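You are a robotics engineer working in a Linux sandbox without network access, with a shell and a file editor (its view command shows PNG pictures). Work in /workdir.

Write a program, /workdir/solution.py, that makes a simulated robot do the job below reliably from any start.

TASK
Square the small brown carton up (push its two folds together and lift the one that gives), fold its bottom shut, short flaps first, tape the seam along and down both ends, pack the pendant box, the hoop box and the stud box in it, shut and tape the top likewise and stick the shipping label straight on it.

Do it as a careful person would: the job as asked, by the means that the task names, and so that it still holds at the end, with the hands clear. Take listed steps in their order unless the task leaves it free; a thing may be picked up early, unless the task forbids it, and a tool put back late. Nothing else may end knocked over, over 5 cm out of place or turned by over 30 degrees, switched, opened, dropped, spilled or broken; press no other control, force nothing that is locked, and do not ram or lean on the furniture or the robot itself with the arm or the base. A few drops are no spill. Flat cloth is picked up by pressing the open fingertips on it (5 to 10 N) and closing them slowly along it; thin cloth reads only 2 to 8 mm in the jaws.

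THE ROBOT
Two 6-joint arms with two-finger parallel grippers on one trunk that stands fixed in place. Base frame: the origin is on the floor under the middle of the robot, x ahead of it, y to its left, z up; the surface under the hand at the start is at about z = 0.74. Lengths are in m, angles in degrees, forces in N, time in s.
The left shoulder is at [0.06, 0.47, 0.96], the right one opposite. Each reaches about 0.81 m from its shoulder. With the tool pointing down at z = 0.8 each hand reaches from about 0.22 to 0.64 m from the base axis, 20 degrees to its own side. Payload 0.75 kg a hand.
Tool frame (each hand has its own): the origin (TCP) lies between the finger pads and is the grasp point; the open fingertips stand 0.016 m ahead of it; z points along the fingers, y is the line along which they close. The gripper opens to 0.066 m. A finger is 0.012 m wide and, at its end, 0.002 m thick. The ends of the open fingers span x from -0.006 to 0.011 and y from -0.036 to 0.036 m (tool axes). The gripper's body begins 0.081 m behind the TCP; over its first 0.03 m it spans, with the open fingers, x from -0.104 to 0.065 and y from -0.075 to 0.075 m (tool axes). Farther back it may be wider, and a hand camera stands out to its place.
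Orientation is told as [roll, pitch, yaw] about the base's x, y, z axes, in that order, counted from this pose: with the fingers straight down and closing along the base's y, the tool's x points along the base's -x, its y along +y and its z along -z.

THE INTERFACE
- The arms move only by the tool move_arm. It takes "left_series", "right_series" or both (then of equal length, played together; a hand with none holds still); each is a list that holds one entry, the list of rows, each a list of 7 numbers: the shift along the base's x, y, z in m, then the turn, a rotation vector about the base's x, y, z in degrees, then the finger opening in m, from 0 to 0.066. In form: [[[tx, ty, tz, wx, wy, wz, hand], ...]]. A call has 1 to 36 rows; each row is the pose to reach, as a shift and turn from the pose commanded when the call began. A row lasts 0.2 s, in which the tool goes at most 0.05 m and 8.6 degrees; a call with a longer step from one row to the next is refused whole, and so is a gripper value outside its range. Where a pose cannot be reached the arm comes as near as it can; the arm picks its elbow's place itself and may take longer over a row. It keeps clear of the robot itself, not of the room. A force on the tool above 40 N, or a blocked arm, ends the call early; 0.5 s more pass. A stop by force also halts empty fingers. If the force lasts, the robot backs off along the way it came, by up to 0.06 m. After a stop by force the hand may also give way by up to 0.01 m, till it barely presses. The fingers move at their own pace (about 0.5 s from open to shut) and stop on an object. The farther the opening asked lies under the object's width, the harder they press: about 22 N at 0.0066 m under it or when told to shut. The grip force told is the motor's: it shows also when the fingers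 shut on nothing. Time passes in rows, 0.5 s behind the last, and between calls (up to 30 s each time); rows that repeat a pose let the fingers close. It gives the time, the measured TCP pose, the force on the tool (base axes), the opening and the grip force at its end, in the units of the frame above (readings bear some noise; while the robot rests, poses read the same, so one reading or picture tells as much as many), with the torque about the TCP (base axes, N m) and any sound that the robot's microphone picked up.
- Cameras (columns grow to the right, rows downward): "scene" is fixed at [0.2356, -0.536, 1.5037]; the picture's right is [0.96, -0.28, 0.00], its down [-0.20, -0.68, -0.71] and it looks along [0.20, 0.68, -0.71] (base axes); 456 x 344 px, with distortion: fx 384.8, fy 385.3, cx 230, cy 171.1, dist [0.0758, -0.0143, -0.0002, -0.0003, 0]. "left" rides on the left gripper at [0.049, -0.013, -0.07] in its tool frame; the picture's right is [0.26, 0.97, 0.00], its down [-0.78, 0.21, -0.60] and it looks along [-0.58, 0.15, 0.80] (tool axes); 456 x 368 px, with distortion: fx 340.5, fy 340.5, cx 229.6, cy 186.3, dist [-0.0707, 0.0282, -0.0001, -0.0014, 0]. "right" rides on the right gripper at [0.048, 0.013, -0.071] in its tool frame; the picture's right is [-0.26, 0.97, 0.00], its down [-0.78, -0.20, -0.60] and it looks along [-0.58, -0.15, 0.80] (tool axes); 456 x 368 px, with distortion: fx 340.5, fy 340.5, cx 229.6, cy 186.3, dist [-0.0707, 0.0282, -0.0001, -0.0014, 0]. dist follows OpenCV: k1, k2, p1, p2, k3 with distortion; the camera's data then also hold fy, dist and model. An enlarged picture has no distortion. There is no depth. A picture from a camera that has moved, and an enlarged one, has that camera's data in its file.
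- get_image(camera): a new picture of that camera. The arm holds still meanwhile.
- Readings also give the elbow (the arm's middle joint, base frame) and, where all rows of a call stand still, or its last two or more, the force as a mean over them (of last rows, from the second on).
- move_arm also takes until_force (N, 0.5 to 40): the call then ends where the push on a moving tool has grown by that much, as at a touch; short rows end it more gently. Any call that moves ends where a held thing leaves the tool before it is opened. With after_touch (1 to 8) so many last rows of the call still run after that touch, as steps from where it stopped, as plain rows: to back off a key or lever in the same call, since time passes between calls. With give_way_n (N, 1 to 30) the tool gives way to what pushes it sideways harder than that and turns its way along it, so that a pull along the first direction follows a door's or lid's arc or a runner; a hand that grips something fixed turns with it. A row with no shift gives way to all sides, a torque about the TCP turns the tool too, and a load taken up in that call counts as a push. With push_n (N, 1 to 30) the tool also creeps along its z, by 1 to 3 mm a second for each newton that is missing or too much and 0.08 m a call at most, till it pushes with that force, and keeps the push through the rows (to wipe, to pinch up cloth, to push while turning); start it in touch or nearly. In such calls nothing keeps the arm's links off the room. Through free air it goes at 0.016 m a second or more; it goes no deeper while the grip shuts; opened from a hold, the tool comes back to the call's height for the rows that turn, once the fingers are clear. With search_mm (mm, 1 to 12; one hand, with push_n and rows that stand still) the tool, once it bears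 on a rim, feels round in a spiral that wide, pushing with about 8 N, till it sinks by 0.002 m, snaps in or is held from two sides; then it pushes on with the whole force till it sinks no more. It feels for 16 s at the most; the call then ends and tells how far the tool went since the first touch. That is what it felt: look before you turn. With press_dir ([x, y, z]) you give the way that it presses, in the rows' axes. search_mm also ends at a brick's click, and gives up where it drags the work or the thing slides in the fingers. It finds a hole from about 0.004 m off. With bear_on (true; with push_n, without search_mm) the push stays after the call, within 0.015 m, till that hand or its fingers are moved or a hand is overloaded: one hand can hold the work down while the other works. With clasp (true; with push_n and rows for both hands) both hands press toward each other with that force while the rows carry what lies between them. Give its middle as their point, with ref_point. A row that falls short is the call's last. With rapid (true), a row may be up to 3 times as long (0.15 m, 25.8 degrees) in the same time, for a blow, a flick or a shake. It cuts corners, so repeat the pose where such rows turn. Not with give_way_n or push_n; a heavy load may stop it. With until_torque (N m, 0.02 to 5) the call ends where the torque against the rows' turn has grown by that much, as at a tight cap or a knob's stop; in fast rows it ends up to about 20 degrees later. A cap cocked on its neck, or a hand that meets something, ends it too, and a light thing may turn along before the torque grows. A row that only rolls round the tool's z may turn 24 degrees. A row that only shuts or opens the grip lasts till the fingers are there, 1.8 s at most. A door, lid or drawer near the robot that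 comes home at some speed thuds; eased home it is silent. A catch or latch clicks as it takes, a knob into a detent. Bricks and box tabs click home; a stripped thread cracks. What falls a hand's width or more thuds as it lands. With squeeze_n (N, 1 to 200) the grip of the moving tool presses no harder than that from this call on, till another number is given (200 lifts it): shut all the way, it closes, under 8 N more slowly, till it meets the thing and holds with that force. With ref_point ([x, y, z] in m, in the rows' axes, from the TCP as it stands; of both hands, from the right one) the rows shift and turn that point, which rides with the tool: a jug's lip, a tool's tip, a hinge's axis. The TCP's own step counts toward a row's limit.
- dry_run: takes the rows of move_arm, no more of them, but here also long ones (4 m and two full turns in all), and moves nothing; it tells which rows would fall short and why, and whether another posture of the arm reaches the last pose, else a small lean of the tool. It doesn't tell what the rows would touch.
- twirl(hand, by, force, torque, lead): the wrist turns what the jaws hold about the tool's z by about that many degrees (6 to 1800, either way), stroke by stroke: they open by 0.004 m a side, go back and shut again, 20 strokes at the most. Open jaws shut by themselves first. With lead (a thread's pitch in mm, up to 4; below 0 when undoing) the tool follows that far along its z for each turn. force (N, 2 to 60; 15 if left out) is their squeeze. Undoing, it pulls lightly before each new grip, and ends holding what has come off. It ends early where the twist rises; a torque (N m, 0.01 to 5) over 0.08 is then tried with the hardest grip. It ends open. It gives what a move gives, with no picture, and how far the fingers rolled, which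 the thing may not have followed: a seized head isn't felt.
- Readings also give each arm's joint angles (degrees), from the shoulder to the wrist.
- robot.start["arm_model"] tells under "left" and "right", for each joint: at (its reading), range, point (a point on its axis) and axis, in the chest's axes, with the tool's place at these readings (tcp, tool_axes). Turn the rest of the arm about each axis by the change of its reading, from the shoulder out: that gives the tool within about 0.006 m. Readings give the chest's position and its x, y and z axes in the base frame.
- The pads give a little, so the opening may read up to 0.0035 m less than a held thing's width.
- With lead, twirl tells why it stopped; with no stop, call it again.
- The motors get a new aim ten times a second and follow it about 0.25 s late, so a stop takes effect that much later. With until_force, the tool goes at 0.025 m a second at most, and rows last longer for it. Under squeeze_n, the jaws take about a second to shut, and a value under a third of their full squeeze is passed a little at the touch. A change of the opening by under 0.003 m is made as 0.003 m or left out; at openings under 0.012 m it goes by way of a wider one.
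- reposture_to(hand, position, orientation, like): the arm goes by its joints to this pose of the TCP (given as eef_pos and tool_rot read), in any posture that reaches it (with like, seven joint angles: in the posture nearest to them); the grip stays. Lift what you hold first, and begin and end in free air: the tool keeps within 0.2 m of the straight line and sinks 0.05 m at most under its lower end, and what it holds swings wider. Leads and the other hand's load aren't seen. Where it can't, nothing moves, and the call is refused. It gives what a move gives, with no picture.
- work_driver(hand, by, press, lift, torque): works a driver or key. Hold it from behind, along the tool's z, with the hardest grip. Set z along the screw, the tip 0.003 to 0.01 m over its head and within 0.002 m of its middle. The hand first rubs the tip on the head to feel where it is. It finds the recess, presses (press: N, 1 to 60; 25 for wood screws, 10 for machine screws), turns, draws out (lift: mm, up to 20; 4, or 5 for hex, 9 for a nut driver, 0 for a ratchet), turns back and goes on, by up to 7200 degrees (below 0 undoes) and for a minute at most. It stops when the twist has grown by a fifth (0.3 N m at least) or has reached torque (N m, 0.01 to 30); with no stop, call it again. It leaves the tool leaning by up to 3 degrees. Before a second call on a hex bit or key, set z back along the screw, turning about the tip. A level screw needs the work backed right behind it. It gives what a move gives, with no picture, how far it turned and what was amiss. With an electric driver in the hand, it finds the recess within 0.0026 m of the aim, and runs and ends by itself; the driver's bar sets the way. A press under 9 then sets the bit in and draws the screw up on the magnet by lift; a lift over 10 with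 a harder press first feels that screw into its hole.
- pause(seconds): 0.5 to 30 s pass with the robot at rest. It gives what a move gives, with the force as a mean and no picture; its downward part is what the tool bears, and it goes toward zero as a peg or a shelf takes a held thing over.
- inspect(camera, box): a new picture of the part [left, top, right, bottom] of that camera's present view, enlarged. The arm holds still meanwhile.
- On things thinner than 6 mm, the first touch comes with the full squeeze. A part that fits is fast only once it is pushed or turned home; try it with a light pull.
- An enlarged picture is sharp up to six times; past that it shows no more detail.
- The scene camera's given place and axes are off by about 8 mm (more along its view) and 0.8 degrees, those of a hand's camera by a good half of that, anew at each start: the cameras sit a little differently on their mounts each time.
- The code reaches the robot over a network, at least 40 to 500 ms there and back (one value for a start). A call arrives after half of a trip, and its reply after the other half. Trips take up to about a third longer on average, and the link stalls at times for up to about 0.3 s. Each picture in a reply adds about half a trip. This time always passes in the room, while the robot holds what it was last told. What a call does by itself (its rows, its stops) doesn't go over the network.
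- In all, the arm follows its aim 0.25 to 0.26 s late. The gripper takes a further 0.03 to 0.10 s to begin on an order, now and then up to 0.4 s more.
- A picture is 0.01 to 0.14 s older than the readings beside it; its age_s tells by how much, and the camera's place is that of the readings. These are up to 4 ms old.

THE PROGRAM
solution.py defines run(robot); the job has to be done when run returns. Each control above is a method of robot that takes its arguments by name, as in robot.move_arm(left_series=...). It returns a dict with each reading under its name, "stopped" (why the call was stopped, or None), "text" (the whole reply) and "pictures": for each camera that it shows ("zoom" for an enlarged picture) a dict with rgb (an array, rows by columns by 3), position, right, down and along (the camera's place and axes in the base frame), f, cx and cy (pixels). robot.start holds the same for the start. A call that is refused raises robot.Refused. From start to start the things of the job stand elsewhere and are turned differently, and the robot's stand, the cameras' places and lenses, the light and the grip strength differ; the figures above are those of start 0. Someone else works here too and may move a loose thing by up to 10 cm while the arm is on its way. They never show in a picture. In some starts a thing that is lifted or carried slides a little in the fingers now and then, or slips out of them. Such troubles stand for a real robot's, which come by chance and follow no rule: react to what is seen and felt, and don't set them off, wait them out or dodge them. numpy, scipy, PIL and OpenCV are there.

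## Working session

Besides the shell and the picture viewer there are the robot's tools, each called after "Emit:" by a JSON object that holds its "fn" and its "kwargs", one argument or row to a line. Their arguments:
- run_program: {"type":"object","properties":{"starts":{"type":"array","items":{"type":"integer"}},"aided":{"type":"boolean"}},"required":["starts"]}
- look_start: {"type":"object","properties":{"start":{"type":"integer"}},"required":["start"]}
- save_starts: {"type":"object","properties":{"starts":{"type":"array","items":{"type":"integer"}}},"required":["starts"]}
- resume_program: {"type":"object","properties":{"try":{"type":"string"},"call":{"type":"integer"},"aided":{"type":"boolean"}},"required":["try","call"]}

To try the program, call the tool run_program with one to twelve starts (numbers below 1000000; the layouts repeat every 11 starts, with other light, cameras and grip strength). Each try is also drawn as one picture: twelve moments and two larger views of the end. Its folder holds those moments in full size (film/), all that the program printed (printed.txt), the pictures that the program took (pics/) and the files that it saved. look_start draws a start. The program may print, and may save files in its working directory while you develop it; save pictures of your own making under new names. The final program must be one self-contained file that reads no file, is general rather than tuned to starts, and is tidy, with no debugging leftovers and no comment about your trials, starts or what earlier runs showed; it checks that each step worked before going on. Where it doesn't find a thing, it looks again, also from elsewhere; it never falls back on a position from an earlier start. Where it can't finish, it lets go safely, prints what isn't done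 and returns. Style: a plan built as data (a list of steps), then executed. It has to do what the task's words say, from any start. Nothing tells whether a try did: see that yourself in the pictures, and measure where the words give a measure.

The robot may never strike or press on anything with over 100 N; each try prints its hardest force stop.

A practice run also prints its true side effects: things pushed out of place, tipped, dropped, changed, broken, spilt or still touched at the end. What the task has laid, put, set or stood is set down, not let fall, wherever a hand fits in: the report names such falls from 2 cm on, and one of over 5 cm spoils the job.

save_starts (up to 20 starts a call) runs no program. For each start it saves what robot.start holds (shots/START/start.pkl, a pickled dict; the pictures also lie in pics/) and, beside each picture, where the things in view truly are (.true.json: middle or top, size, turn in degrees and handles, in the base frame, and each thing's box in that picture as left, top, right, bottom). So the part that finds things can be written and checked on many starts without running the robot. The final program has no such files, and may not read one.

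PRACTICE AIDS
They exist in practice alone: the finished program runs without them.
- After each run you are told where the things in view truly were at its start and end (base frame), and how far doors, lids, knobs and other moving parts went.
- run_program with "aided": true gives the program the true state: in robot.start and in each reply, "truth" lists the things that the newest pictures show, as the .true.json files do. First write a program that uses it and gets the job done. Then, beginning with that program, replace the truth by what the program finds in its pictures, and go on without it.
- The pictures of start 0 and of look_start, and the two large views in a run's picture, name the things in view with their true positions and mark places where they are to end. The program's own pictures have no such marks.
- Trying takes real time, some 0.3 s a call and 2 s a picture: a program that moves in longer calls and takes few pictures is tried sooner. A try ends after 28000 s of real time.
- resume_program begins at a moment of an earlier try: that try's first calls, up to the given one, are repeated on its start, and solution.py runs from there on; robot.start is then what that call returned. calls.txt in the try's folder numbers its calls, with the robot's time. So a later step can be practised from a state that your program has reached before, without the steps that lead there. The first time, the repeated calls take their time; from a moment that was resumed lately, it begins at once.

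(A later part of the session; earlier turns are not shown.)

```bash
cd /workdir; cat src/h_close.py src/j_pack.py src/k_label.py src/y_plan.py; cat dev/x.py; cat dev/look.py
```

```text
# ---------------------------------------------------------------- folding the flaps

# A level finger bears on a short flap's edge and takes it in: inward and up from the hinge, and the hand's lean.
SHORT_FOLD = [(-0.02, 0.11, 88), (0.015, 0.1, 88), (0.015, 0.082, 88), (0.055, 0.069, 88), (0.072, 0.055, 88),
              (0.078, 0.038, 82), (0.07, 0.018, 74), (0.055, 0.002, 66), (0.05, -0.002, 60)]


def flank(point, course, lean, opening, back=0.0):
    """The pose that lays the fingers' lower side on a point, so far back from their tips."""
    axes = tilt(course, lean, 180)
    return by_tip(point + (0.006 + 0.123 * back) * axes[:, 0] + back * axes[:, 2], axes, opening)


class Folding(Bench):
    def on_carton(self, u, n, z):
        """A point given along, across and above the middle of the carton's rim."""
        return self.carton.centre + self.carton.axes @ [u, n, z]

    def watch(self, *folds):
        """Looks how the carton has shifted under the hands, which stay where they are.
        The folds are told as they should be, followed by two bounds where they are to be read."""
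        carton, views = self.carton, self.glance(self.carton)
        carton.values = np.r_[carton.values[:4], [np.ravel(fold)[0] for fold in folds]]
        carton.update(views, far=False)
        for k, fold in enumerate(folds):
            if np.ndim(fold):
                carton.read_fold(views, k, *fold[1:])
        self.note(carton)

    def at_short_flap(self, hand, inward, up, lean):
        course = self.carton.values[2] + 90 - 90 * hand.sign
        return flank(self.on_carton(hand.sign * (inward - HALF_LONG - CARD / 2), 0, up), course, lean, 0.04)

    def fold_short_flaps(self):
        """Presses both short flaps down at once, so that their pushes cancel."""
        bot = self.bot
        for hand in self.hands:
            bot.travel(hand, [self.at_short_flap(hand, *stop) for stop in SHORT_FOLD], ['carton', 'label'])
        self.find(self.carton, ())
        paths = {hand: [self.at_short_flap(hand, *stop) for stop in SHORT_FOLD] for hand in self.hands}
        bot.play({hand: path[:2] for hand, path in paths.items()}, free=True, step=0.012)
        bot.play({hand: path[2:] for hand, path in paths.items()}, step=0.006, swing=3)
        bot.settle({hand: hand.p for hand in self.hands})

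    def hold_short_flaps(self):
        """The left hand takes over both short flaps from above, which frees the right one."""
        bot, left, right = self.bot, self.left, self.right

        def holding(fold, up=0.0, across=0.048):
            n = self.carton.axes[:, 1]
            return by_tip(self.on_carton(0.067 * (sin(fold) - 1), across, 0.067 * cos(fold) + up + 0.002), frame(0.2 * n - UP, -n), OPEN)

        bot.go(left, self.at_short_flap(left, 0.045, 0.025, 66), self.at_short_flap(left, 0.03, 0.05, 70), step=0.012)
        bot.fly(left, self.at_short_flap(left, 0, 0.11, 70))
        self.watch(45, 90, 0, 0)
        path = [holding(50, 0.06, 0.03), holding(50, 0.012), *map(holding, (50, 60, 75, 95))]
        bot.travel(left, path, ['carton'])
        bot.fly(left, path[1])
        bot.go(left, *path[2:], step=0.005)
        bot.go(right, self.at_short_flap(right, 0.04, 0.02, 66), self.at_short_flap(right, 0, 0.05, 70), step=0.012)
        bot.fly(right, self.at_short_flap(right, -0.05, 0.09, 75))
        self.watch(92, 92, 0, 0)

    def fold_long_flaps(self):
        """Folds the near long flap over the short ones, then the far one. Let go, they keep the short ones down."""
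        bot, left, right, hinge = self.bot, self.left, self.right, HALF_WIDE + CARD / 2

        def near(fold, lean, up=0.0, back=0.0):
            edge = self.on_carton(0.05, FLAP * sin(fold) - hinge - back, CARD + FLAP * cos(fold) + up)
            return flank(edge, self.carton.values[2] + 120, lean, 0, 0.018)

        def far(fold, off=0.007, up=0.0):
            n, radius = self.carton.axes[:, 1], np.interp(fold, [0, 40], [0.06, 0.055])
            tip = self.on_carton(-0.045, hinge, CARD + up) + arc(90 - fold, -n, radius) + arc(180 - fold, -n, off)
            return by_tip(tip, frame(0.55 * n - UP, -n), OPEN)

        def route(hand, lean):
            return [near(0, lean, 0.03, 0.04), near(0, lean, 0.02, 0.01), near(0, lean, 0.003, 0.01), near(22, lean, -0.004),
                    near(42, lean, -0.005), near(58, min(lean, 82), -0.003), near(75, min(lean, 73)), near(92, 64), near(92, 64)]

        _, lean = self.choose(route, [(right, lean) for lean in (88, 82, 76, 70)], ['carton']) or (right, 66)
        path = route(right, lean)
        bot.travel(right, path, ['carton'])
        bot.fly(right, path[1])
        bot.go(right, *path[2:5], step=0.008)
        self.watch(92, 92, (30, 0, 50), 0)
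        if self.carton.folds[2] < 15:
            raise Failed('the near long flap is stuck')
        bot.fly(left, (left.p + 0.105 * UP - 0.02 * self.carton.axes[:, 1],))
        bot.track(right, path[5:], step=0.008, swing=3)
        self.watch(92, 92, 88, 0)
        bot.fly(left, far(0, 0.04, 0.03))
        bot.fly(left, far(0, 0.04))
        bot.track(left, [far(0, 0.025), far(20, 0.012), far(40), far(60, 0.005), far(78, 0.003)], 0.008, step=0.008)
        bot.go(left, far(70), far(50), far(35), far(35, 0.01, 0.05), step=0.015)
        bot.go(right, near(70, min(lean, 73)), near(50, min(lean, 80)), near(35, lean), near(35, lean, 0.02), step=0.015)
        bot.fly(right, near(35, lean, 0.05, 0.06))
        self.park()
        self.watch(88, 88, (50, 20, 70), (36, 10, 70))


# ---------------------------------------------------------------- packing

FLOOR = 2 * CARD        # of the carton, over the table
PACK_LEAN = 22          # the hand leans so, since its body would else land on the far flap


class Packing(Boxes, Folding):
    def in_carton(self, u, z, bank=0.0, opening=None):
        """The pose inside the carton, with the hand banked so that its body keeps to the middle."""
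        n = self.carton.axes[:, 1]
        return at_height(self.on_carton(u, 0.028, 0), z), turn(-bank * n) @ tilt(heading(n), PACK_LEAN), opening

    def push_box(self, side):
        """Pushes the box beside the fingers against an end wall, by opening them."""
        bot, right, low = self.bot, self.right, LID + FLOOR + 0.003
        bot.fly(right, self.in_carton(0.018 * side, low + 0.034, 3 * side), step=0.008)
        bot.fly(right, self.in_carton(-0.02 * side, low + 0.034, -5 * side, 0.008), step=0.01)
        bot.settle({right: right.p})
        bot.go(right, self.in_carton(-0.022 * side, low, -5 * side), step=0.006)
        bot.go(right, self.in_carton(0, low, 0, OPEN), step=0.002)
        bot.track(right, [self.in_carton(0.01 * side, low, side)] * 2, 0.005, step=0.003)
        bot.go(right, self.in_carton(0, low, 0, 0.05), step=0.005)

    def pack(self, name, side):
        """Sets a box into the carton: at its right end (1), its left end (-1) or between them (0)."""
        bot, right, box, high = self.bot, self.right, self.boxes[name], self.carton.level + FLAP + 0.062

        def route(hand, way):
            axes, grip = tilt(box.values[2] + way, PACK_LEAN), at_height(box.centre, LID) + 0.008 * toward(box.values[2] + way)
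            beside, facing, _ = self.in_carton(0.2, LID + 0.02)
            return [(grip + 0.08 * UP + 0.03 * axes[:, 0], axes, OPEN), (grip, axes), (at_height(grip, LID + 0.06), axes),
                    (at_height(beside, LID + 0.06), facing), (at_height(beside, high),), self.in_carton(0.026 * side, high, 6 * side),
                    self.in_carton(0.026 * side, LID + FLOOR, 6 * side)]

        self.park(self.left)
        self.find(self.carton, [right])
        _, poses = self.approach(box, route, [(right, 0), (right, 180)], [*self.boxes, 'carton'], free=[right])
        self.take_box(right, poses[1])
        low = right.pos[2] + FLOOR + 0.002
        bot.fly(right, *poses[2:4])
        if not self.holds_box(right):
            raise Failed(f'the {name} is not in the hand')
        del bot.blocks[name]
        bot.fly(right, *poses[4:6])
        for z in (high - 0.045, high - 0.075):
            bot.fly(right, self.in_carton(0.026 * side, z, 6 * side), step=0.012)
        bot.track(right, [self.in_carton(0.026 * side, z, 6 * side) for z in (low + 0.06, low + 0.042, low + 0.015, low)], 0.006, step=0.008)
        bot.grip(right, OPEN if side else 0.062)
        if side:
            self.push_box(side)
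        bot.fly(right, self.in_carton(0, low + 0.04), step=0.008)
        bot.fly(right, self.in_carton(0, high), step=0.02)


# ---------------------------------------------------------------- the label

BITE = 0.012            # how far the fingers take the label's free end
LABEL_ASIDE = 0.038     # of its middle from the seam, so that it lies on one flap
PEEL = [(0.008, 0.008), (0, 0.02), (-0.01, 0.04), (-0.03, 0.07)]    # the fingertips' way: inward and up


class Labelling(Carrying, Folding):
    def peel_route(self, hand, roll, swing, _):
        along, axes = self.label.axes[:, 0], tilt(self.label.values[2] + swing, 62, roll)
        return [by_tip(self.label.tip + (BITE + inward) * along + up * UP, axes, None if up or inward else 0.024)
                for inward, up in ((-0.06, 0.04), (-0.035, 0), (0, 0), *PEEL)]

    def over_label(self, hand, flap, u, up):
        """A point over the label's place, so far from its middle toward the hand that brings it."""
        return self.on_carton(-hand.sign * u, flap * LABEL_ASIDE, 1.5 * CARD + up)

    def lay_route(self, hand, roll, swing, flap):
        """The label hangs from the fingers: its far end lands first, and the rest is laid down about it."""
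        back = -hand.sign * self.carton.axes[:, 0]
        return [by_tip(self.over_label(hand, flap, -LABEL[0] / 2, up) + arc(rise, back, LABEL[0] - BITE), tilt(heading(-back) + swing, lean, roll))
                for up, rise, lean in ((0.04, 35, 62), (0.01, 35, 62), (0, 35, 62), (0, 26, 63), (0, 18, 65), (0, 10, 67), (0, 3, 68))]

    def press_pose(self, hand, flap, u, up):
        """The pose of the other hand."""
        return by_tip(self.over_label(hand, flap, u, up), tilt(heading(-hand.sign * self.carton.axes[:, 0]), 35, 180), 0.03)

    def label_way(self):
        """The hand, its roll and the flap with which the label can be brought to the carton as it stands."""
        def works(hand, roll, swing, flap):
            other, way = self.hands[hand is self.left], (hand, roll, swing, flap)
            routes = ((hand, self.peel_route(*way), ['label']), (hand, self.lay_route(*way), ['carton']),
                      (other, [self.press_pose(hand, flap, u, up) for u, up in ((-0.03, 0.06), (-0.03, 0), (0.035, 0))], ['carton']))
            return all(self.bot.posture_for(*route, 0.012) is not None for route in routes)

        self.note(self.carton)
        ways = [(hand, roll, swing, flap) for swing in (0, 12, -12) for hand in (self.right, self.left) for roll in (90, -90) for flap in (-1, 1)]
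        return next((way for way in ways if works(*way)), None)

    def place_for_label(self):
        """Moves the carton, if it stands where the hand must be to take the label."""
        carton, values = self.carton, self.carton.values
        if self.label_way():
            return
        places = [np.array([x, y, -90]) for x in np.arange(max(self.edge + 0.08, 0.31), 0.43, 0.03) for y in np.arange(-0.15, 0.25, 0.03)]
        for place in sorted(places, key=lambda place: norm(place[:2] - values[:2])):
            free = self.bot.blocks['label'].distance(at_height(place, TABLE) + [[0.08, y, 0] for y in (-0.1, 0, 0.1)]).min() > 0.04
            carton.values = np.r_[place, values[3:]]
            if free and self.label_way() and all(self.bot.posture_for(hand, [self.at_end(hand, rolled(place, -90), gap) for gap in (0.16, 0.1)],
                                                                      ['carton']) is not None for hand in self.hands):
                carton.values = values
                self.note(carton)
                return self.shove(place)
        raise Failed('the label and the carton cannot both be reached')

    def take_label(self):
        """Pinches the label's free end and peels it off its feeder."""
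        bot, self.way = self.bot, self.label_way()
        self.park()
        bot.grip(self.way[0], 0.024)
        hand, poses = self.approach(self.label, self.peel_route, [self.way])
        bot.fly(hand, poses[1], step=0.012)
        bot.settle({hand: hand.p})
        bot.track(hand, [(poses[1][0] / 2 + poses[2][0] / 2,), poses[2]], 0.006, step=0.006)
        bot.grip(hand, 0)
        bot.go(hand, *poses[3:], step=0.005)

    def stick_label(self):
        """Lays the label on a flap. The other hand presses it on, which also frees it from the fingers."""
        bot, (hand, _, _, flap) = self.bot, self.way
        other = self.hands[hand is self.left]

        def press(u):
            bot.go(other, self.press_pose(hand, flap, u, 0.015), step=0.012)
            bot.go(other, other.pressing(self.press_pose(hand, flap, u, 0), -12 * UP, self.over_label(hand, flap, u, 0)), step=0.005)

        def lift():
            bot.go(other, (other.pos + 0.015 * UP, other.rot), step=0.008)

        hand.load = np.array([[0, 0, 0.05, 0.03], [0, 0, 0.08, 0.03]])
        _, poses = self.approach(self.carton, self.lay_route, [self.way], free=[other])
        hand.load = NOTHING
        bot.fly(hand, poses[1], step=0.01)
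        bot.track(hand, poses[1:], 0.006, step=0.005)
        bot.travel(other, [self.press_pose(hand, flap, u, up) for u, up in ((-0.03, 0.06), (-0.03, 0), (0.035, 0))], ['carton'])
        bot.fly(other, self.press_pose(hand, flap, -0.03, 0.02))
        press(-0.03)
        lift()
        press(0.003)
        bot.grip(hand, 0.012)
        back = -hand.sign * self.carton.axes[:, 0]
        bot.shift(hand, 0.05 * back, step=0.004)
        bot.fly(hand, (hand.p + 0.04 * back + 0.04 * UP,))
        for u in (0.02, 0.036, -0.015, -0.038):
            lift()
            press(u)
        lift()
        bot.fly(other, (other.p + 0.05 * UP,))
        self.park()


# ---------------------------------------------------------------- the plan

class Job(Erecting, Taping, Packing, Labelling):
    pass


FOLD = [('place_for_folding',), ('fold_short_flaps',), ('hold_short_flaps',), ('fold_long_flaps',)]
TAPE = [('place_for_taping',), ('take_gun',), ('raise_gun',), ('hold_top',), ('start_tape',), ('run_tape',), ('end_tape',), ('lay_gun',)]
STAGES = [
    ('find the things', [('survey',)]),
    ('set the boxes aside', [('clear_boxes',)]),
    ('square the carton up', [('slide_blank',), ('lift_fold',), ('overbend',)]),
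    ('stand the carton bottom up', [('stand_up',)]),
    ('fold the bottom shut', FOLD),
    ('tape the bottom', TAPE),
    ('turn the carton over', [('turn_over',), ('place_for_packing',)]),
    ('pack the pendant box', [('pack', 'pendant box', 1)]),
    ('pack the hoop box', [('pack', 'hoop box', -1)]),
    ('pack the stud box', [('pack', 'stud box', 0)]),
    ('fold the top shut', FOLD),
    ('tape the top', TAPE),
    ('stick the label on', [('place_for_label',), ('take_label',), ('stick_label',)]),
]
PLAN = [(what, *step) for what, steps in STAGES for step in steps]
Dev.show=('roll',); Dev.verbose=(); UNTIL=33
def e_(s):
    s.roll((-0.078, RADIUS, 50, 0, 7), (-0.09, RADIUS, 58, 0, 5), (-0.11, 0.003, 61), (-0.122, -0.003, 63))
    a=s.aside; s.aside=a+.014
    s.roll((-.13,-.008,63)); s.aside=a+.014
    for f in (3,5,7.5): s.roll((-WALL,-.008,63,-f))
    for z in (-.016,-.024,-.032,-.04,-.048): s.roll((-WALL,z,63,-7.5))
    C()
Job.end_tape=e_
def far_look(s):
    if 'FAKE' in globals(): return
    Z(s.carton.centre,.15); K=s.carton
    for lean in (70,60,50):
        A=tilt(heading(K.axes[:,0]),lean,180); p=s.on_carton(-.104,0,-.02)-A@(0.2*SIGHT+LENS)
        if s.bot.posture_for(s.left,[(p,A)]) is not None: s.bot.travel(s.left,[(p,A,OPEN)]); s.eyes.look(s.left); s.park(); break
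_lg=Job.lay_gun
def lg(s): _lg(s); far_look(s)
Job.lay_gun=lg
```

```bash
cd /workdir; cat dev/aid.py; cat dev/fake.py; cat dev/all.sh dev/last.sh dev/show.sh; cat solution.py
```

```text
"""practice aids: truth, marks, logs"""
import pickle, sys, glob, os, time, traceback
import numpy as np
np.set_printoptions(precision=3,suppress=True,linewidth=190)
for f in sorted(glob.glob('/workdir/src/[a-y]_*.py')): exec(compile(open(f).read(),f,'exec'))
class Dev: n=0; truth={}; gauge=(0,np.zeros(3)); data=[]; job=None; use_truth=(); finds=0; keep=True; verbose=(); show=()
def to_kin(t):
    t=dict(t); M=spin(Dev.gauge[0])
    for k in ('centre','top','pivot','handles'):
        if k in t: t[k]=np.array(t[k])@M.T+Dev.gauge[1]
    if 'axis' in t: t['axis']=M@t['axis']
    if 'yaw' in t: t['yaw']+=Dev.gauge[0]
    return t
def T_(name): return to_kin(Dev.truth[name])
_call=Bot.call
def call(s,name,**a):
    r=_call(s,name,**a); Dev.n+=1
    for t in r.get('truth') or []: Dev.truth[t['name'].replace('small brown ','')]=dict(t,n=Dev.n)
    for l in r['text'].split('\n'):
        if l and 'left_eef_pos' in r and not l.startswith(('left_','right_','time_s','chest','left joints allow','right joints allow','stopped: None','stops so far','taken')): print('   #',Dev.n,l[:130])
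    return r
Bot.call=call
Hand.__repr__=lambda s:f"{s.side[0]} {s.pos} lag {np.round(s.lag*1000).astype(int)} F {np.round(s.force).astype(int)} w {s.width:.4f}"
def carton_from(truth):
    E={k[7:]:v for k,v in truth.items() if k.startswith('carton ') and 'pivot' in v}
    phi=[(180-v['now'] if k=='back wall' else v['now']) for k,v in E.items() if 'wall' in k]
    phi=phi[0] if phi else 90.
    c,s=cos(phi),sin(phi); a=np.array([0.1,0,0]); b=0.075*np.array([c,0,s]); v=np.array([0,1.,0]); n=np.array([s,0,-c])
    M={'right wall':(a-b,-v),'back wall':(a+b,-v),'left wall':(b-a,-v)}
    for nm,sg in (('bottom',-1),('top',1)):
        M[f'front {nm} flap']=(-b+sg*0.0457*v-[0,0,0.0015],sg*a/0.1); M[f'back {nm} flap']=(b+sg*0.0457*v+[0,0,0.002],-sg*a/0.1)
        M[f'left {nm} flap']=(-a+sg*0.0418*v-0.002*n,-sg*b/0.075); M[f'right {nm} flap']=(a+sg*0.0418*v+0.002*n,sg*b/0.075)
    P=np.array([M[k][0] for k in E]); Q=np.array([E[k]['pivot'] for k in E])
    R=Rotation.align_vectors(np.vstack([Q-Q.mean(0),[0.03*np.array(E[k]['axis']) for k in E]]),np.vstack([P-P.mean(0),[0.03*M[k][1] for k in E]]))[0].as_matrix()
    return Q.mean(0)-R@P.mean(0),R,phi,{k:v['now'] for k,v in E.items() if 'flap' in k}
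def true_carton():
    n=max(v['n'] for k,v in Dev.truth.items() if k.startswith('carton') and 'pivot' in v)
    return carton_from({k:to_kin(v) for k,v in Dev.truth.items() if v['n']>=n-2})
def true_values(th):
    if isinstance(th,Box): t=T_(th.name); return np.r_[t['centre'][:2],th.values[2]+wrap(t['yaw']-th.values[2],180)]
    if isinstance(th,Label): t=T_('shipping label'); return np.r_[t['centre'][:2],t['yaw']+90]
    if isinstance(th,Gun): t=T_('red tape gun'); return np.r_[(t['centre']+spin(t['yaw'])@[.0335,.01,0])[:2],t['yaw']]
    o,R,phi,fl=true_carton()
    if isinstance(th,Blank): return np.r_[(o-R@(0.075*np.array([cos(phi),0,sin(phi)])))[:2],heading(R[:,0]),phi]
    end='top' if R[2,1]>0 else 'bottom'; su=np.sign(R[:,0]@th.axes[:,0]); sn=np.sign(R[:,2]@np.cross(UP,su*R[:,0]))
    names=['left','right'][::int(su)]+['front','back'][::int(sn)]
    return np.r_[o[:2],heading(su*R[:,0]),phi if su*sn>0 else 180-phi,[fl.get(f'{k} {end} flap',np.nan) for k in names]]
def C(tag='',look=True):
    """prints the true state of the carton"""
    if 'FAKE' in globals(): return
    if look: Dev.job.bot.call('get_image',camera='scene')
    try: o,R,phi,fl=true_carton()
    except Exception: return print('  ',tag,'no truth')
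    tip=np.degrees(np.arccos(abs(R[2]).max())); print(f" {tag} c",o,f'yaw {heading(R[:,0]):.0f}'+f' tip {tip:.0f}'*int(tip>1.5)+f' phi {phi:.0f}',' '.join(f"{k[0]}{k.split()[1][0].replace('b','B')}:{v:.0f}" for k,v in sorted(fl.items()) if abs(v)>2.5))
def Z(point,radius):
    if 'FAKE' not in globals(): Dev.job.eyes.zoom(np.array(point),radius)
def flat(v): return {k:(x.side if k=='hand' and x else x) for k,x in v.__dict__.items() if k not in('tones','slopes','hues')}
def watch(cls):
    inner=cls.update
    def update(th,views,*a,**k):
        before=dict(th.__dict__); t=time.process_time(); ok=inner(th,views,*a,**k)
        try: tv=true_values(th)
        except Exception: tv=None
        Dev.finds+=1
        if Dev.keep and len(views)<10: pickle.dump(dict(cls=type(th).__name__,before=before,views=[flat(v) for v in views],true=tv,found=th.values),open(f'find_{Dev.finds:03d}.pkl','wb'))
        if len(views)<10:
            e='' if tv is None else np.round(np.nan_to_num(np.r_[(th.values-tv)[:2]*1000,wrap((th.values-tv)[2:])])).astype(int).tolist()
            print(f"  f{Dev.finds} {th.name[:6]} {''.join(v.hand.side[0] if v.hand else 's' for v in views)} q{th.quality:.2f}{'' if ok else ' NOT FOUND'}",th.values[:2],np.round(th.values[2:]).astype(int).tolist(),'err',e,f'{time.process_time()-t:.0f}s')
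        if type(th).__name__ in Dev.use_truth and tv is not None: th.values=np.where(np.isnan(tv),th.values,tv); return True
        return ok
    cls.update=update
if 'FAKE' not in globals():
    watch(Thing); _rf=Carton.read_fold
    def rf(th,v,k,*a):
        _rf(th,v,k,*a)
        try: print(f'  fold {k}: {th.folds[k]:.0f} true {true_values(th)[4+k]:.0f}')
        except Exception: print(f'  fold {k}: {th.folds[k]:.0f}')
    Carton.read_fold=rf
_play=Bot.play
def play_(s,tracks,*a,**o):
    ok=_play(s,tracks,*a,**o)
    for h in tracks:
        qs=h.postures(*h.command)
        if ok and qs and 'push_n' not in o: Dev.data.append((h.side,min(qs,key=lambda q:abs(q-h.q_read).max()),h.q_read,h.force,h.reading('ft_torque'),h.way,len(h.load)))
    st=[f for f in traceback.extract_stack() if '/src/' in f.filename]; names={f.name for f in st}
    if names&set(Dev.verbose) and not names&{"touch","feel","settle","travel"} and 'FAKE' not in globals():
        f=[f for f in st if '/a_' not in f.filename][-1]; C(f'{Dev.n} {f.name[:6]}:{f.lineno} '+' '.join(map(repr,tracks))+' |')
    return ok
Bot.play=play_
_hop=Bot.hop; _mj=Bot.move_joints
def mj(s,h,goal):
    n=Dev.n; t=time.process_time(); q=h.q; _mj(s,h,goal)
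    if time.process_time()-t>0.3 and 'plan' in Dev.show: print('   plan',[f.name for f in traceback.extract_stack() if '/src/' in f.filename][:2],h.side,q.round(),goal.round(),Dev.n-n,'hops %.1fs'%(time.process_time()-t))
Bot.move_joints=mj
def after(cls,name):
    inner=getattr(cls,name)
    def f(s,h,*a,**k):
        n=Dev.n; r=inner(s,h,*a,**k)
        if {f.name for f in traceback.extract_stack()}&set(Dev.verbose): C(f'{Dev.n} {name}({Dev.n-n}) {h} |')
        return r
    setattr(cls,name,f)
after(Bot,'touch'); after(Job,'feel'); after(Bot,'settle')
_pl=View.place
def pl(v,e):
    if not any(v is w for w in Dev.views): Dev.views=Dev.views[-3:]+[v]
    return _pl(v,e)
View.place=pl; Dev.views=[]
def draw(views,solids,name):
    out=[]
    for v in views:
        im=cv2.resize(v.rgb,None,fx=1.5,fy=1.5,interpolation=cv2.INTER_CUBIC)
        for p in v.project(Edges(solids,v.eye,0.003).points(corners_of(solids))): cv2.circle(im,tuple(((p+.5)*1.5-.5).clip(-999,9999).round().astype(int)),1,(0,255,255),-1)
        out.append(cv2.copyMakeBorder(im,0,560-im.shape[0],0,0,0))
    cv2.imwrite(f'{name}_{Dev.n}.png',np.hstack(out)[...,::-1]); pickle.dump([flat(v) for v in views],open(f'{name}_{Dev.n}.pkl','wb'))
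def G_(tag=''):
    """prints where the roller truly is"""
    if 'FAKE' in globals(): return
    J=Dev.job; hub,A=J.held_gun(); t=T_('red tape gun'); c=t['centre']; h=t['handles'][0]
    def res(x):
        R=turn(x)@A
        return np.r_[(c+R@[-0.0934,-0.017,0]-h)/0.0005,(np.degrees(np.arccos(R[2,2]))-t['tilt'])/0.4,wrap(heading(R[:,0])-t['yaw'])*np.hypot(R[0,0],R[1,0])/0.5,x/4]
    x=least_squares(res,np.zeros(3),loss='soft_l1').x; G=turn(x)@A; r=c+G@(ROLLER+[.0335,.01,0]); K=J.carton
    print('  ',tag,'roller',np.round(1000*(r-K.centre-0.006*UP)@K.axes).astype(int),'err',np.round(1000*(hub+A@ROLLER-r)@K.axes).astype(int),(-x@K.axes).round().astype(int),'th %.0f'%atan(G[:,0]@K.axes[:,0],-G[2,0]),'axis u,z',np.degrees(G[:,2]@K.axes)[[0,2]].round().astype(int))
if hasattr(Job,'sight_gun'):
    _sg=Job.sight_gun
    def sg(s,v,sp):
        if 'FAKE' in globals(): return
        _sg(s,v,sp); draw([v],placed(GUN,*s.held_gun()),'gun'); G_('sight grip %s tau %.0f'%(s.gun_grip[0],atan(s.gun_grip[1][0,2],-s.gun_grip[1][2,2])))
    _tg=Job.take_gun
    def tg(s):
        _tg(s)
        if 'FAKE' not in globals(): s.eyes.look(s.left); G_('taken, grip %.0f'%s.left.reading('grip_force'))
    Job.take_gun=tg; Job.sight_gun=sg; _roll=Job.roll
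    def roll(s,*a):
        _roll(s,*a)
        if 'roll' in Dev.show and 'FAKE' not in globals(): Z(s.on_carton(a[-1][0]*.8,0,0.05),0.2); G_(f'{Dev.n} {np.round(a[-1],3)} F {s.left.force.round()}')
    Job.roll=roll
KEYS=('command','way','sag','w','p','R','q','offset','load')
def freeze(x):
    if isinstance(x,(Thing,Block)): return ('obj',type(x).__name__,dict(x.__dict__))
    if isinstance(x,Hand): return ('hand',x.side)
    if isinstance(x,dict): return {k:freeze(v) for k,v in x.items()}
    return x
def thaw(x,job):
    if isinstance(x,tuple) and x and isinstance(x[0],str) and x[0]=='obj': o=object.__new__(globals()[x[1]]); o.__dict__.update(x[2]); return o
    if isinstance(x,tuple) and x and isinstance(x[0],str) and x[0]=='hand': return getattr(job,x[1])
    if isinstance(x,dict): return {k:thaw(v,job) for k,v in x.items()}
    return x
def key(last): return '%.2f_%.4f_%.4f'%(last['time_s'],last['left_eef_pos'][0],last['right_eef_pos'][1])
def mark(job,k):
    pickle.dump(Dev.data,open('data.pkl','wb')); B=job.bot; B.call('pause',seconds=0.5); print(f'== {k} {PLAN[k][1:]} done: call {Dev.n} t {B.last["time_s"]:.0f}')
    pickle.dump(dict(k=k,dev={a:getattr(Dev,a) for a in('n','truth','gauge','finds')},errors=job.eyes.errors,blocks=freeze(B.blocks),job=freeze({a:v for a,v in job.__dict__.items() if a not in('bot','eyes','hands','left','right')}),**{h.side:{a:getattr(h,a) for a in KEYS} for h in B.hands}),open(f'mark_{k:02d}_{key(B.last)}.pkl','wb'))
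def restore(job,f):
    d=pickle.load(open(f,'rb')); d['dev']['n']+=Dev.n
    for a,v in d['dev'].items(): setattr(Dev,a,v)
    job.__dict__.update(thaw(d['job'],job)); job.bot.blocks=thaw(d['blocks'],job); job.eyes.errors=d['errors']; job.eyes.whole.place(d['errors'])
    for h in job.hands:
        h.__dict__.update(d[h.side])
        if not len(h.load): h.load=NOTHING
    for n,b in job.boxes.items(): b.hue=BOX_HUES[n]
    return d['k']+1
def set_gauge(job):
    th=[*job.boxes.values(),job.label,job.gun,job.blank]; P=np.array([true_values(t) for t in th[:5]]); Q=np.array([t.values[:2] for t in th[:5]]); P=P[:,:2]
    a,b=P-P.mean(0),Q-Q.mean(0); ang=atan((a[:,0]*b[:,1]-a[:,1]*b[:,0]).sum(),(a*b).sum()); Dev.gauge=ang,np.r_[Q.mean(0)-spin(ang)[:2,:2]@P.mean(0),0]
    print('gauge %.1f'%ang,Dev.gauge[1],*[f'| {t.name[:4]} q{t.quality:.2f} {1000*norm((t.values-true_values(t))[:2]):.0f}mm {wrap((t.values-true_values(t))[2]):.0f}d' for t in th])
def run(robot):
    job=Dev.job=Job(robot); first=0
    if robot.start['time_s']>0 and 'FAKE' not in globals():
        me=np.array([float(x) for x in key(robot.start).split('_')]); F=sorted(glob.glob('/workdir/runs/*/mark_[0-9]*.pkl'))[::-1]
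        D=[abs((np.array([float(x) for x in f[:-4].split('_')[-3:]])-me)*[1,300,300]).sum() for f in F]
        print('resumed',F[int(np.argmin(D))][14:36],'%.2f'%min(D)); first=restore(job,F[int(np.argmin(D))]); first=FIRST or first
    for k in range(first,min(len(PLAN),UNTIL+1)):
        try: getattr(job,PLAN[k][1])(*PLAN[k][2:])
        except Exception as e:
            print('STOP',PLAN[k][1:],repr(e),*[f'{os.path.basename(f.filename)}:{f.lineno}' for f in traceback.extract_tb(e.__traceback__)[1:]]); C(); return
        if k==0:
            if Dev.truth: set_gauge(job)
            print('edge %.3f'%job.edge,'tip',job.label.tip[:2],'leaflet %.2f display %.2f'%(job.bot.blocks['leaflet'].centre[0]-.25,job.bot.blocks['display'].centre[0]-.2))
        mark(job,k)
UNTIL=99; FIRST=None
def why(bot,hand,poses,ignore=(),margin=0.008):
    dense=densify([(poses[0][0],poses[0][1],0)],[poses],0.03,8)[0]; qs=hand.postures(*poses[0][:2])
    if not qs: print('   why: no ik at first pose',poses[0][0])
    for q in qs:
        path=np.array(hand.follow(q,dense)); m,r=hand.balls(path)
        c={n:(round(1000*d.min()),*map(int,np.unravel_index(d.argmin(),d.shape))) for n,b in bot.blocks.items() if n not in ignore for d in [b.distance(m)-r] if d.min()<margin}
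        print('   why:',hand.side,len(path),'of',len(dense),'q',path.min(0).round(),path.max(0).round(),c)
_tr=Bot.travel
def tr(s,h,poses,*a):
    if s.posture_for(h,poses,*a) is None: why(s,h,poses,*a)
    return _tr(s,h,poses,*a)
Bot.travel=tr
_ap=Bench.approach
def ap(s,thing,route,options,ignore=(),**k):
    if s.choose(route,options,(thing.name,*ignore)) is None:
        for o in options[:4]: why(s.bot,o[0],route(*o),(thing.name,*ignore))
    return _ap(s,thing,route,options,ignore,**k)
Bench.approach=ap
def B_(tag=''):
    """prints the boxes in the carton's axes"""
    if 'FAKE' in globals(): return
    J=Dev.job; K=J.carton
    print('  ',tag,*[f"| {n[:4]} {np.round(1000*((t['centre']-at_height(K.centre,TABLE))@K.axes)).astype(int)} y{wrap(t['yaw']-K.values[2]-90,180):.0f} t{t['tilt']} a{Dev.n-t['n']}" for n in J.boxes for t in [T_(n)] if norm((t['centre']-K.centre)[:2])<.2])
def L_(tag=''):
    if 'FAKE' in globals(): return
    K=Dev.job.carton; t=T_('shipping label'); print('  ',tag,'label',np.round(1000*(t['centre']-K.centre-.006*UP)@K.axes).astype(int),'yaw %.1f'%wrap(t['yaw']+90-K.values[2],180),t['tilt'],t.get('foot_top_z'),'a',Dev.n-t['n'])
"""runs the plan against an ideal robot and a world that does as expected, to catch slips and reach errors: fake.py starts... [-u until]"""
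import sys,pickle,os,json,glob,copy
FAKE=True
exec(open('/workdir/dev/aid.py').read())
os.makedirs('/tmp/fk',exist_ok=True); os.chdir('/tmp/fk')
EDGES=[.245,.2,.29,.23,.2,.18,.265,.2,.2,.225,.2]
GUNS={0:(.48,.52),1:(.40,.50),2:(.46,.48),3:(.52,.53),4:(.40,.60),5:(.35,.49),6:(.44,.5),7:(.42,.5),8:(.41,.58),9:(.42,.57),10:(.35,.5)}
class Fake:
    class Refused(Exception): pass
    def __init__(s,k):
        s.start=pickle.load(open(f'/workdir/shots/{k}/start.pkl','rb')); s.B=Bot(s); s.S=dict(s.start); s.rows=0; s.calls=0; s.pics=0; s.T={}; s.k=k; s.low={}
        for f in sorted(glob.glob(f'/workdir/shots/{k}/pics/*.true.json')+glob.glob(f'/workdir/dev/truth{k}.json')):
            for t in json.load(open(f))['things']: s.T[t['name'].replace('small brown ','')]=t
        s.q={h.side:h.q_read for h in s.B.hands}; s.w={'left':.066,'right':.066}
        s.cmd={h.side:h.fk(s.q[h.side]) for h in s.B.hands}; s.start=s.reply()
    def reply(s,**k):
        r=dict(s.S,stopped=None,text='',**k)
        for h in s.B.hands:
            p,A=h.fk(s.q[h.side]); r[h.side+'_eef_pos']=list(p); r[h.side+'_tool_rot']=list(Rotation.from_matrix(A@DOWN).as_euler('xyz',True))
            r[h.side+'_joint angles']=list(np.insert(s.q[h.side],2,0)); r[h.side+'_gripper_width']=s.w[h.side]
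        return r
    def check(s):
        J=Dev.job; f=[x for x in traceback.extract_stack() if '/src/' in x.filename and '/a_' not in x.filename]; where=f'{f[-1].name}:{f[-1].lineno}' if f else ''
        O=[h.balls(s.q[h.side]) for h in J.hands]
        for h,(o,r) in zip(J.hands,O):
            for n,b in J.bot.blocks.items():
                if n in('things','back','carton'): continue
                d=(b.distance(o[0])-r)[4:].min()
                if d<0.004: k=(where,h.side[0],n); s.low[k]=min(s.low.get(k,1),d)
        D=norm(O[0][0][0][:,None]-O[1][0][0])-O[0][1][:,None]-O[1][1]; d=D.min()
        if d<0.005: k=(where,'arms %d-%d'%np.unravel_index(D.argmin(),D.shape)); s.low[k]=min(s.low.get(k,1),d)
    def move_arm(s,**a):
        s.calls+=1; H=[h for h in s.B.hands if h.side+'_series' in a]; n=len(a[H[0].side+'_series'][0]); assert n<=36; c0=dict(s.cmd)
        for i in range(n):
            for h in H:
                r=a[h.side+'_series'][0][i]; p0,A0=c0[h.side]; pose=p0+r[:3],turn(r[3:6])@A0; qs=h.postures(*pose)
                if qs:
                    q=min(qs,key=lambda q:abs(q-s.q[h.side]).max())
                    if abs(q-s.q[h.side]).max()>30: print('   ! jump',h.side,s.q[h.side].round(),q.round())
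                    s.q[h.side]=q
                else: print('   ! no ik',h.side,pose[0])
                s.cmd[h.side]=pose; s.w[h.side]=max(r[6],0.022*(len(h.load)>0))
            s.check()
        s.rows+=n; return s.reply()
    def reposture_to(s,hand,position,orientation,like):
        s.calls+=1; h=s.B.hands[hand=='right']
        for q in np.linspace(s.q[hand],np.delete(like,2),5)[1:]: s.q[hand]=q; s.check()
        s.cmd[hand]=h.fk(s.q[hand]); return s.reply()
    def pause(s,seconds): return s.reply()
    def get_image(s,camera): s.pics+=1; return {'text':'','pictures':{camera:s.S['pictures'][camera]}}
    def inspect(s,camera,box): r=s.get_image(camera); r['pictures']={'zoom':r['pictures'][camera]}; return r
def update(th,views,near=True,far=True):
    th.quality=1; T=F.T
    if near: return True
    if isinstance(th,Box): th.values=np.r_[T[th.name]['centre'][:2],T[th.name]['yaw']]
    if isinstance(th,Label): t=T['shipping label']; th.values=np.r_[t['centre'][:2],t['yaw']+90]
    if isinstance(th,Gun): t=T.get('red tape gun') or dict(centre=(*GUNS[F.k],0),yaw=10); th.values=np.r_[(t['centre']+spin(t['yaw'])@[.0335,.01,0])[:2],t['yaw']]
    if isinstance(th,Blank): t=T['carton inside']; th.values=np.r_[(t['top']+0.04*toward(t['yaw']+90))[:2],t['yaw'],2]
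    return True
Thing.update=update; Eyes.calibrate=lambda s,v:None; likeness=lambda *a:0; table_edge=lambda w:EDGES[F.k]; bare_up_to=lambda w,n,*a:{0.5:0.62,0.4:max(.44,EDGES[F.k]+.24)}[n]
Bot.touch=lambda s,h,d,x:s.shift(h,0.012*d); Job.feel=lambda s,h,d,z:s.bot.shift(h,0.03*d); Job.holds_box=lambda s,h:True
exec(open('/workdir/dev/fakes.py').read())
def mark(job,k):
    if F.low: print('  ',PLAN[k][1],{' '.join(a):round(1000*v) for a,v in F.low.items()})
    F.low={}
exec(open('/workdir/dev/x.py').read())
for k in sys.argv[1:]:
    t=time.time(); print('--',k,end=' '); F=Fake(int(k)); run(F); print('   calls',F.calls,'rows',F.rows,'pics',F.pics,'%.0fs'%(time.time()-t))
#!/bin/bash
cd /workdir; python3 dev/fake.py 0 1 2 3 4 5 > /tmp/fa.txt 2>&1 & python3 dev/fake.py 6 7 8 9 10 > /tmp/fb.txt 2>&1; wait; cat /tmp/fa.txt /tmp/fb.txt | cut -c1-${1:-230}
#!/bin/bash
D=$(ls -d /workdir/runs/* | tail -1); cut -c1-${2:-190} $D/printed.txt | tail -${1:-60}
#!/bin/bash
# show.sh cols scale [grep pattern] [max]
D=$(ls -d /workdir/runs/* | tail -1); python3 /workdir/dev/mont.py $1 $2 $(ls $D/pics/*.png | grep -v /000_ | grep -E "${3:-.}" | ${4:-head -20})
import sys; sys.path.insert(0,'/workdir/dev')
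exec(open('/workdir/dev/aid.py').read())
exec(open('/workdir/dev/x.py').read())
```

```bash
cd /workdir; cat src/b_sight.py | sed -n 1,205p; ls runs | tail -5; dev/last.sh 40 230
```

```text
# ---------------------------------------------------------------- cameras

# Standard errors: the scene camera's place and turn, then for each arm its joints and its camera's place and turn.
ERRORS = np.r_[[0.006] * 3, [0.6] * 3, np.tile([.5, .5, .5, 2.5, 2.5, 2.5, .003, .003, .003, .4, .4, .4], 2)]
LID = TABLE + 0.034                             # the boxes' printed lids give the level
WOOD = (0, 0.25, 0.38)                          # lightness, redness and yellowness of the table and the card
LENS = np.array([0.0485, -0.013, -0.0705])      # the left camera in its tool's axes; the right one mirrors it
LENS_AXES = frame([-0.58, 0.15, 0.8], np.array([0.26, 0.97, 0]))


class View:
    """A picture freed of distortion, and the place from which it was taken."""

    def __init__(self, picture, hand=None):
        self.hand, self.q = hand, hand and hand.q_read
        self.focal = np.array([picture['f'], picture.get('fy', picture['f'])])
        self.middle = np.array([picture['cx'], picture['cy']])
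        self.told = np.array(picture['position']), frame(picture['along'], np.array(picture['right']))
        self.rgb = np.ascontiguousarray(picture['rgb'])
        self.size = self.rgb.shape[1::-1]
        if 'dist' in picture:
            matrix = np.r_[np.c_[np.diag(self.focal), self.middle], [UP]]
            maps = cv2.initUndistortRectifyMap(matrix, np.array(picture['dist']), None, matrix, self.size, cv2.CV_32F)
            self.rgb = cv2.remap(self.rgb, *maps, cv2.INTER_CUBIC, borderMode=cv2.BORDER_REPLICATE)

    def place(self, errors):
        """Sets the true place and axes, given the errors of the cameras and joints."""
        eye, axes = self.told
        if self.hand is None:
            self.eye, self.axes = eye + errors[:3], turn(errors[3:6]) @ axes
        else:
            own = errors[6:18] if self.hand.sign > 0 else errors[18:]
            (p, told), (true_p, true) = self.hand.fk(self.q), self.hand.fk(self.q + own[:6])
            self.eye = true_p + true @ (told.T @ (eye - p) + own[6:9])
            self.axes = true @ turn(own[9:]) @ told.T @ axes
        return self

    def project(self, points):
        local = (points - self.eye) @ self.axes
        return local[..., :2] / np.maximum(local[..., 2:], 0.01) * self.focal + self.middle

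    def shows(self, pixels, border=3):
        return np.all((pixels > border) & (pixels < np.subtract(self.size, border + 1)), -1)

    def local_rays(self, pixels):
        flat = (np.asarray(pixels, float) - self.middle) / self.focal
        return unit(np.concatenate([flat, np.ones_like(flat[..., :1])], -1))

    def on_level(self, pixels, z):
        """Where the rays through pixels meet a level plane."""
        rays = self.local_rays(pixels) @ self.axes.T
        return self.eye + rays * ((z - self.eye[2]) / np.minimum(rays[..., 2:], -0.02))

    def pixel_size(self, points):
        return norm(points - self.eye) / self.focal[0]

    def tones(self):
        """Lightness, redness and yellowness, as logarithms so that the light's strength drops out."""
        r, g, b = np.log(cv2.GaussianBlur(self.rgb.astype(np.float32), (0, 0), 0.9) + 10).transpose(2, 0, 1)
        return np.dstack([(r + g + b) / 3, r - g, g - b])

    def slopes(self):
        """The change of the tones along columns and rows, in units of a plain edge."""
        slopes = np.stack([cv2.Sobel(self.tones * np.float32([1, 2, 1.3]), cv2.CV_32F, 1 - k, k) / 8 for k in (0, 1)], 2)
        return slopes / max(0.018, 2.5 * np.median(np.sqrt((slopes ** 2).sum((2, 3)))))

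    def hues(self):
        """The tones set so that the wood has its known hue, which frees them of the camera's colour cast."""
        tones = self.tones[::3, ::3].reshape(-1, 3)
        wooden = (abs(tones[:, 1] - WOOD[1]) < 0.2) & (abs(tones[:, 2] - WOOD[2]) < 0.26) & (tones[:, 0] > 3.9)
        hues = self.tones - (np.median(tones[wooden], 0) - WOOD if wooden.sum() > 200 else (4.7, 0, 0))
        hues[..., 1:] /= np.maximum(norm(hues[..., 1:]) / 0.5, 1)[..., None]
        return hues

    def arms(self):
        """Where the picture is grey and not bright over some width, as the robot is."""
        dull = (norm(self.hues[..., 1:]) < 0.24) & (self.hues[..., 0] < 0.1)
        return cv2.dilate(cv2.morphologyEx(dull.astype(np.uint8), cv2.MORPH_OPEN, np.ones((7, 7))), np.ones((7, 7))) > 0

    def cover(self, middles, radii):
        """Counts balls as part of the arms."""
        for middle, radius in zip(middles, radii):
            if (middle - self.eye) @ self.axes[:, 2] > radius:
                centre, size = self.project(middle).astype(int).tolist(), int(radius / self.pixel_size(middle))
                self.arms = cv2.circle(self.arms.astype(np.uint8), centre, size, 1, -1) > 0

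    def at(self, image, pixels):
        column, row = np.clip(np.rint(pixels), 0, np.subtract(self.size, 1)).astype(int).T
        return image[row.T, column.T]


def features(view):
    """Rays to distinct spots of a picture, and their descriptions."""
    grey = cv2.cvtColor(view.rgb, cv2.COLOR_RGB2GRAY)
    bright = cv2.erode(cv2.blur(grey, (9, 9)), np.ones((7, 7))) > 0.45 * np.percentile(grey, 70)
    spots, looks = cv2.SIFT_create(900, contrastThreshold=0.015, enable_precise_upscale=True).detectAndCompute(
        grey, bright.astype(np.uint8))
    if looks is None:
        return np.zeros((0, 3)), np.zeros((0, 128))
    return view.local_rays([spot.pt for spot in spots]), np.sqrt(looks / looks.sum(1, keepdims=True))


def matches(a, b, seen_a, seen_b):
    """The pairs of spots that two views share."""
    if min(len(seen_a[0]), len(seen_b[0])) < 10:
        return np.zeros((0, 2), int)
    likeness = seen_a[1] @ seen_b[1].T
    second, first = np.sqrt(2.001 - 2 * np.partition(likeness, -2, 1)[:, -2:].T)
    j = likeness.argmax(1)
    i = np.flatnonzero((first < 0.82 * second) & (likeness.argmax(0)[j] == np.arange(len(j))))
    rays_a, rays_b = seen_a[0][i], seen_b[0][j[i]]
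    across = np.cross(rays_a @ a.axes.T, rays_b @ b.axes.T)
    near = abs(across @ (b.eye - a.eye)) < 0.06 * norm(across)
    if near.sum() >= 10:
        flat = [rays[near, :2] / rays[near, 2:] for rays in (rays_a, rays_b)]
        agree = cv2.findEssentialMat(*flat, np.eye(3), cv2.RANSAC, 0.99, 0.002, 300)[1]
        if agree is not None and agree.sum() >= 9:
            return np.c_[i, j[i]][near][agree.ravel() > 0]
    return np.zeros((0, 2), int)


def sightings(views):
    """For all spots seen three times or more: the view, the spot's number and the ray."""
    seen = [features(view) for view in views]
    first = np.cumsum([0] + [len(rays) for rays, _ in seen])
    links = np.vstack([matches(views[i], views[j], seen[i], seen[j]) + first[[i, j]]
                       for i, j in itertools.combinations(range(len(views)), 2) if views[i].hand or views[j].hand])
    spot = connected_components(coo_matrix((np.ones(len(links)), links.T), shape=(first[-1],) * 2), False)[1]
    view = np.repeat(np.arange(len(views)), np.diff(first))
    _, pair, count = np.unique(spot * 1000 + view, return_inverse=True, return_counts=True)
    keep = count[pair] == 1
    keep &= np.bincount(spot, keep)[spot] >= 3
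    return view[keep], np.unique(spot[keep], return_inverse=True)[1], np.vstack([rays for rays, _ in seen])[keep]


def adjust(views, errors):
    """Finds the errors with which the rays of all views meet. Also gives the spots and the well matched sightings."""
    view, spot, ray = sightings(views)
    gather = coo_matrix((np.ones(len(spot)), (spot, np.arange(len(spot))))).tocsr()

    def misses(guess, weight):
        for v in views:
            v.place(guess)
        eye, axes = np.array([v.eye for v in views])[view], np.array([v.axes for v in views])[view]
        along = np.einsum('nij,nj->ni', axes, ray)
        across = (np.eye(3) - along[:, :, None] * along[:, None]) * weight[:, None, None]
        points = np.linalg.solve((gather @ across.reshape(-1, 9)).reshape(-1, 3, 3) + 1e-9 * np.eye(3),
                                 (gather @ np.einsum('nij,nj->ni', across, eye))[..., None])[..., 0]
        local = np.einsum('nji,nj->ni', axes, points[spot] - eye)
        return 340 * (local[:, :2] / np.maximum(local[:, 2:], 0.03) - ray[:, :2] / ray[:, 2:]), points

    def residuals(guess):
        miss, points = misses(guess, weight)
        return np.r_[(miss * np.sqrt(weight)[:, None]).ravel() / scale, (points[lids, 2] - LID) / 0.002]

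    weight, lids = np.ones(len(spot)), []
    for round_ in range(18):
        miss, points = misses(errors, weight)
        scale = max(0.7, 1.2 * np.median(norm(miss)))
        weight = (1 + (norm(miss) / scale) ** 2) ** (-1 if round_ < 5 else -2) + 1e-6
        near = (abs(points[:, 2] - LID) < 0.01) & (gather @ (norm(miss) < 1.5) >= 4)
        if round_ >= 10 and near.sum() > 20:
            lids = near & (abs(points[:, 2] - np.median(points[near, 2])) < 0.002)
        now = residuals(errors)
        slope = np.array([(residuals(errors + step / 1000) - now) * 1000 for step in np.diag(ERRORS)])
        errors = errors - ERRORS * np.linalg.solve(slope @ slope.T + np.eye(len(errors)), slope @ now + errors / ERRORS)
    miss, points = misses(errors, weight)
    good = norm(miss) < 1.5
    return errors, points[np.bincount(spot, good) >= 3], np.bincount(view[good], minlength=len(views))


class Eyes:
    """Takes pictures and knows the errors of the cameras and joints."""

    def __init__(self, bot):
        self.bot, self.errors = bot, np.zeros(len(ERRORS))
        self.whole = self.look()

    def look(self, hand=None):
        camera = hand.side if hand else 'scene'
        return View(self.bot.call('get_image', camera=camera)['pictures'][camera], hand).place(self.errors)

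    def zoom(self, point, radius):
        """An enlarged scene picture of what lies round a point, or None if that is out of its sight."""
        middle = self.whole.project(point)
        half = radius * self.whole.focal[0] / norm(point - self.whole.eye) * np.array([1.15, 0.87])
        if not self.whole.shows(middle, -0.3 * half[1]):
            return None
        middle = np.clip(middle, half, self.whole.size - half)
        box = [int(edge) for edge in (*np.maximum(middle - half, 0), *(middle + half))]
        return View(self.bot.call('inspect', camera='scene', box=box)['pictures']['zoom']).place(self.errors)

    def calibrate(self, views):
        self.errors, points, counts = adjust(views, self.errors)
        self.whole.place(self.errors)
        for hand, offset in zip(self.bot.hands, (self.errors[6:12], self.errors[18:24])):
            hand.q, hand.offset = hand.q + offset - hand.offset, offset
            hand.p, hand.R = hand.fk(hand.q)
        return points, counts
092_start16
093_start16
094_start16
095_start16
096_start16
resumed 095_start16/mark_32_10 0.00
   # 802 heard: rip
   803 [-0.122 -0.003 63.   ] F [-7. -3. -2.] roller [-127    2   -7] err [-2  3 -3] [0 1 1] th 61 axis u,z [-1  0]
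   805 [-0.13  -0.008 63.   ] F [-7. -4. -2.] roller [-136   10  -13] err [-1  5 -3] [0 1 1] th 61 axis u,z [-1  0]
   807 [-0.116 -0.008 63.    -3.   ] F [1. 3. 0.] roller [-116    6  -14] err [0 5 0] [0 0 1] th 64 axis u,z [-2  1]
   # 808 heard: rip
   809 [-0.116 -0.008 63.    -5.   ] F [-6.  2. -2.] roller [-118    5  -23] err [ 8  4 11] [ 1 -5  0] th 61 axis u,z [-1  2]
   811 [-0.116 -0.008 63.    -7.5  ] F [-4.  6. -1.] roller [-116    5  -23] err [ 8  3 12] [ 1 -5  0] th 63 axis u,z [-2  2]
   813 [-0.116 -0.016 63.    -7.5  ] F [2. 9. 0.] roller [-116    5  -29] err [ 8  4 12] [ 1 -5  0] th 64 axis u,z [-2  2]
   815 [-0.116 -0.024 63.    -7.5  ] F [4. 7. 1.] roller [-116    4  -38] err [ 8  4 11] [ 1 -5  0] th 64 axis u,z [-2  2]
   # 816 heard: rip
   817 [-0.116 -0.032 63.    -7.5  ] F [2. 7. 1.] roller [-117    4  -48] err [ 9  4 13] [ 1 -5  0] th 63 axis u,z [-2  2]
   # 818 heard: snap, rip
   819 [-0.116 -0.04  63.    -7.5  ] F [-2.  6.  1.] roller [-116    4  -53] err [ 8  3 12] [ 0 -5  0] th 64 axis u,z [-2  2]
   # 820 heard: rip
   821 [-0.116 -0.048 63.    -7.5  ] F [-5.  5.  1.] roller [-115    4  -60] err [ 7  4 11] [ 1 -5  0] th 64 axis u,z [-2  2]
  c [0.388 0.102 0.787] yaw -103 phi 90 bt:90 ft:90 lt:90 rt:90
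== 33 ('end_tape',) done: call 823 t 1097
```

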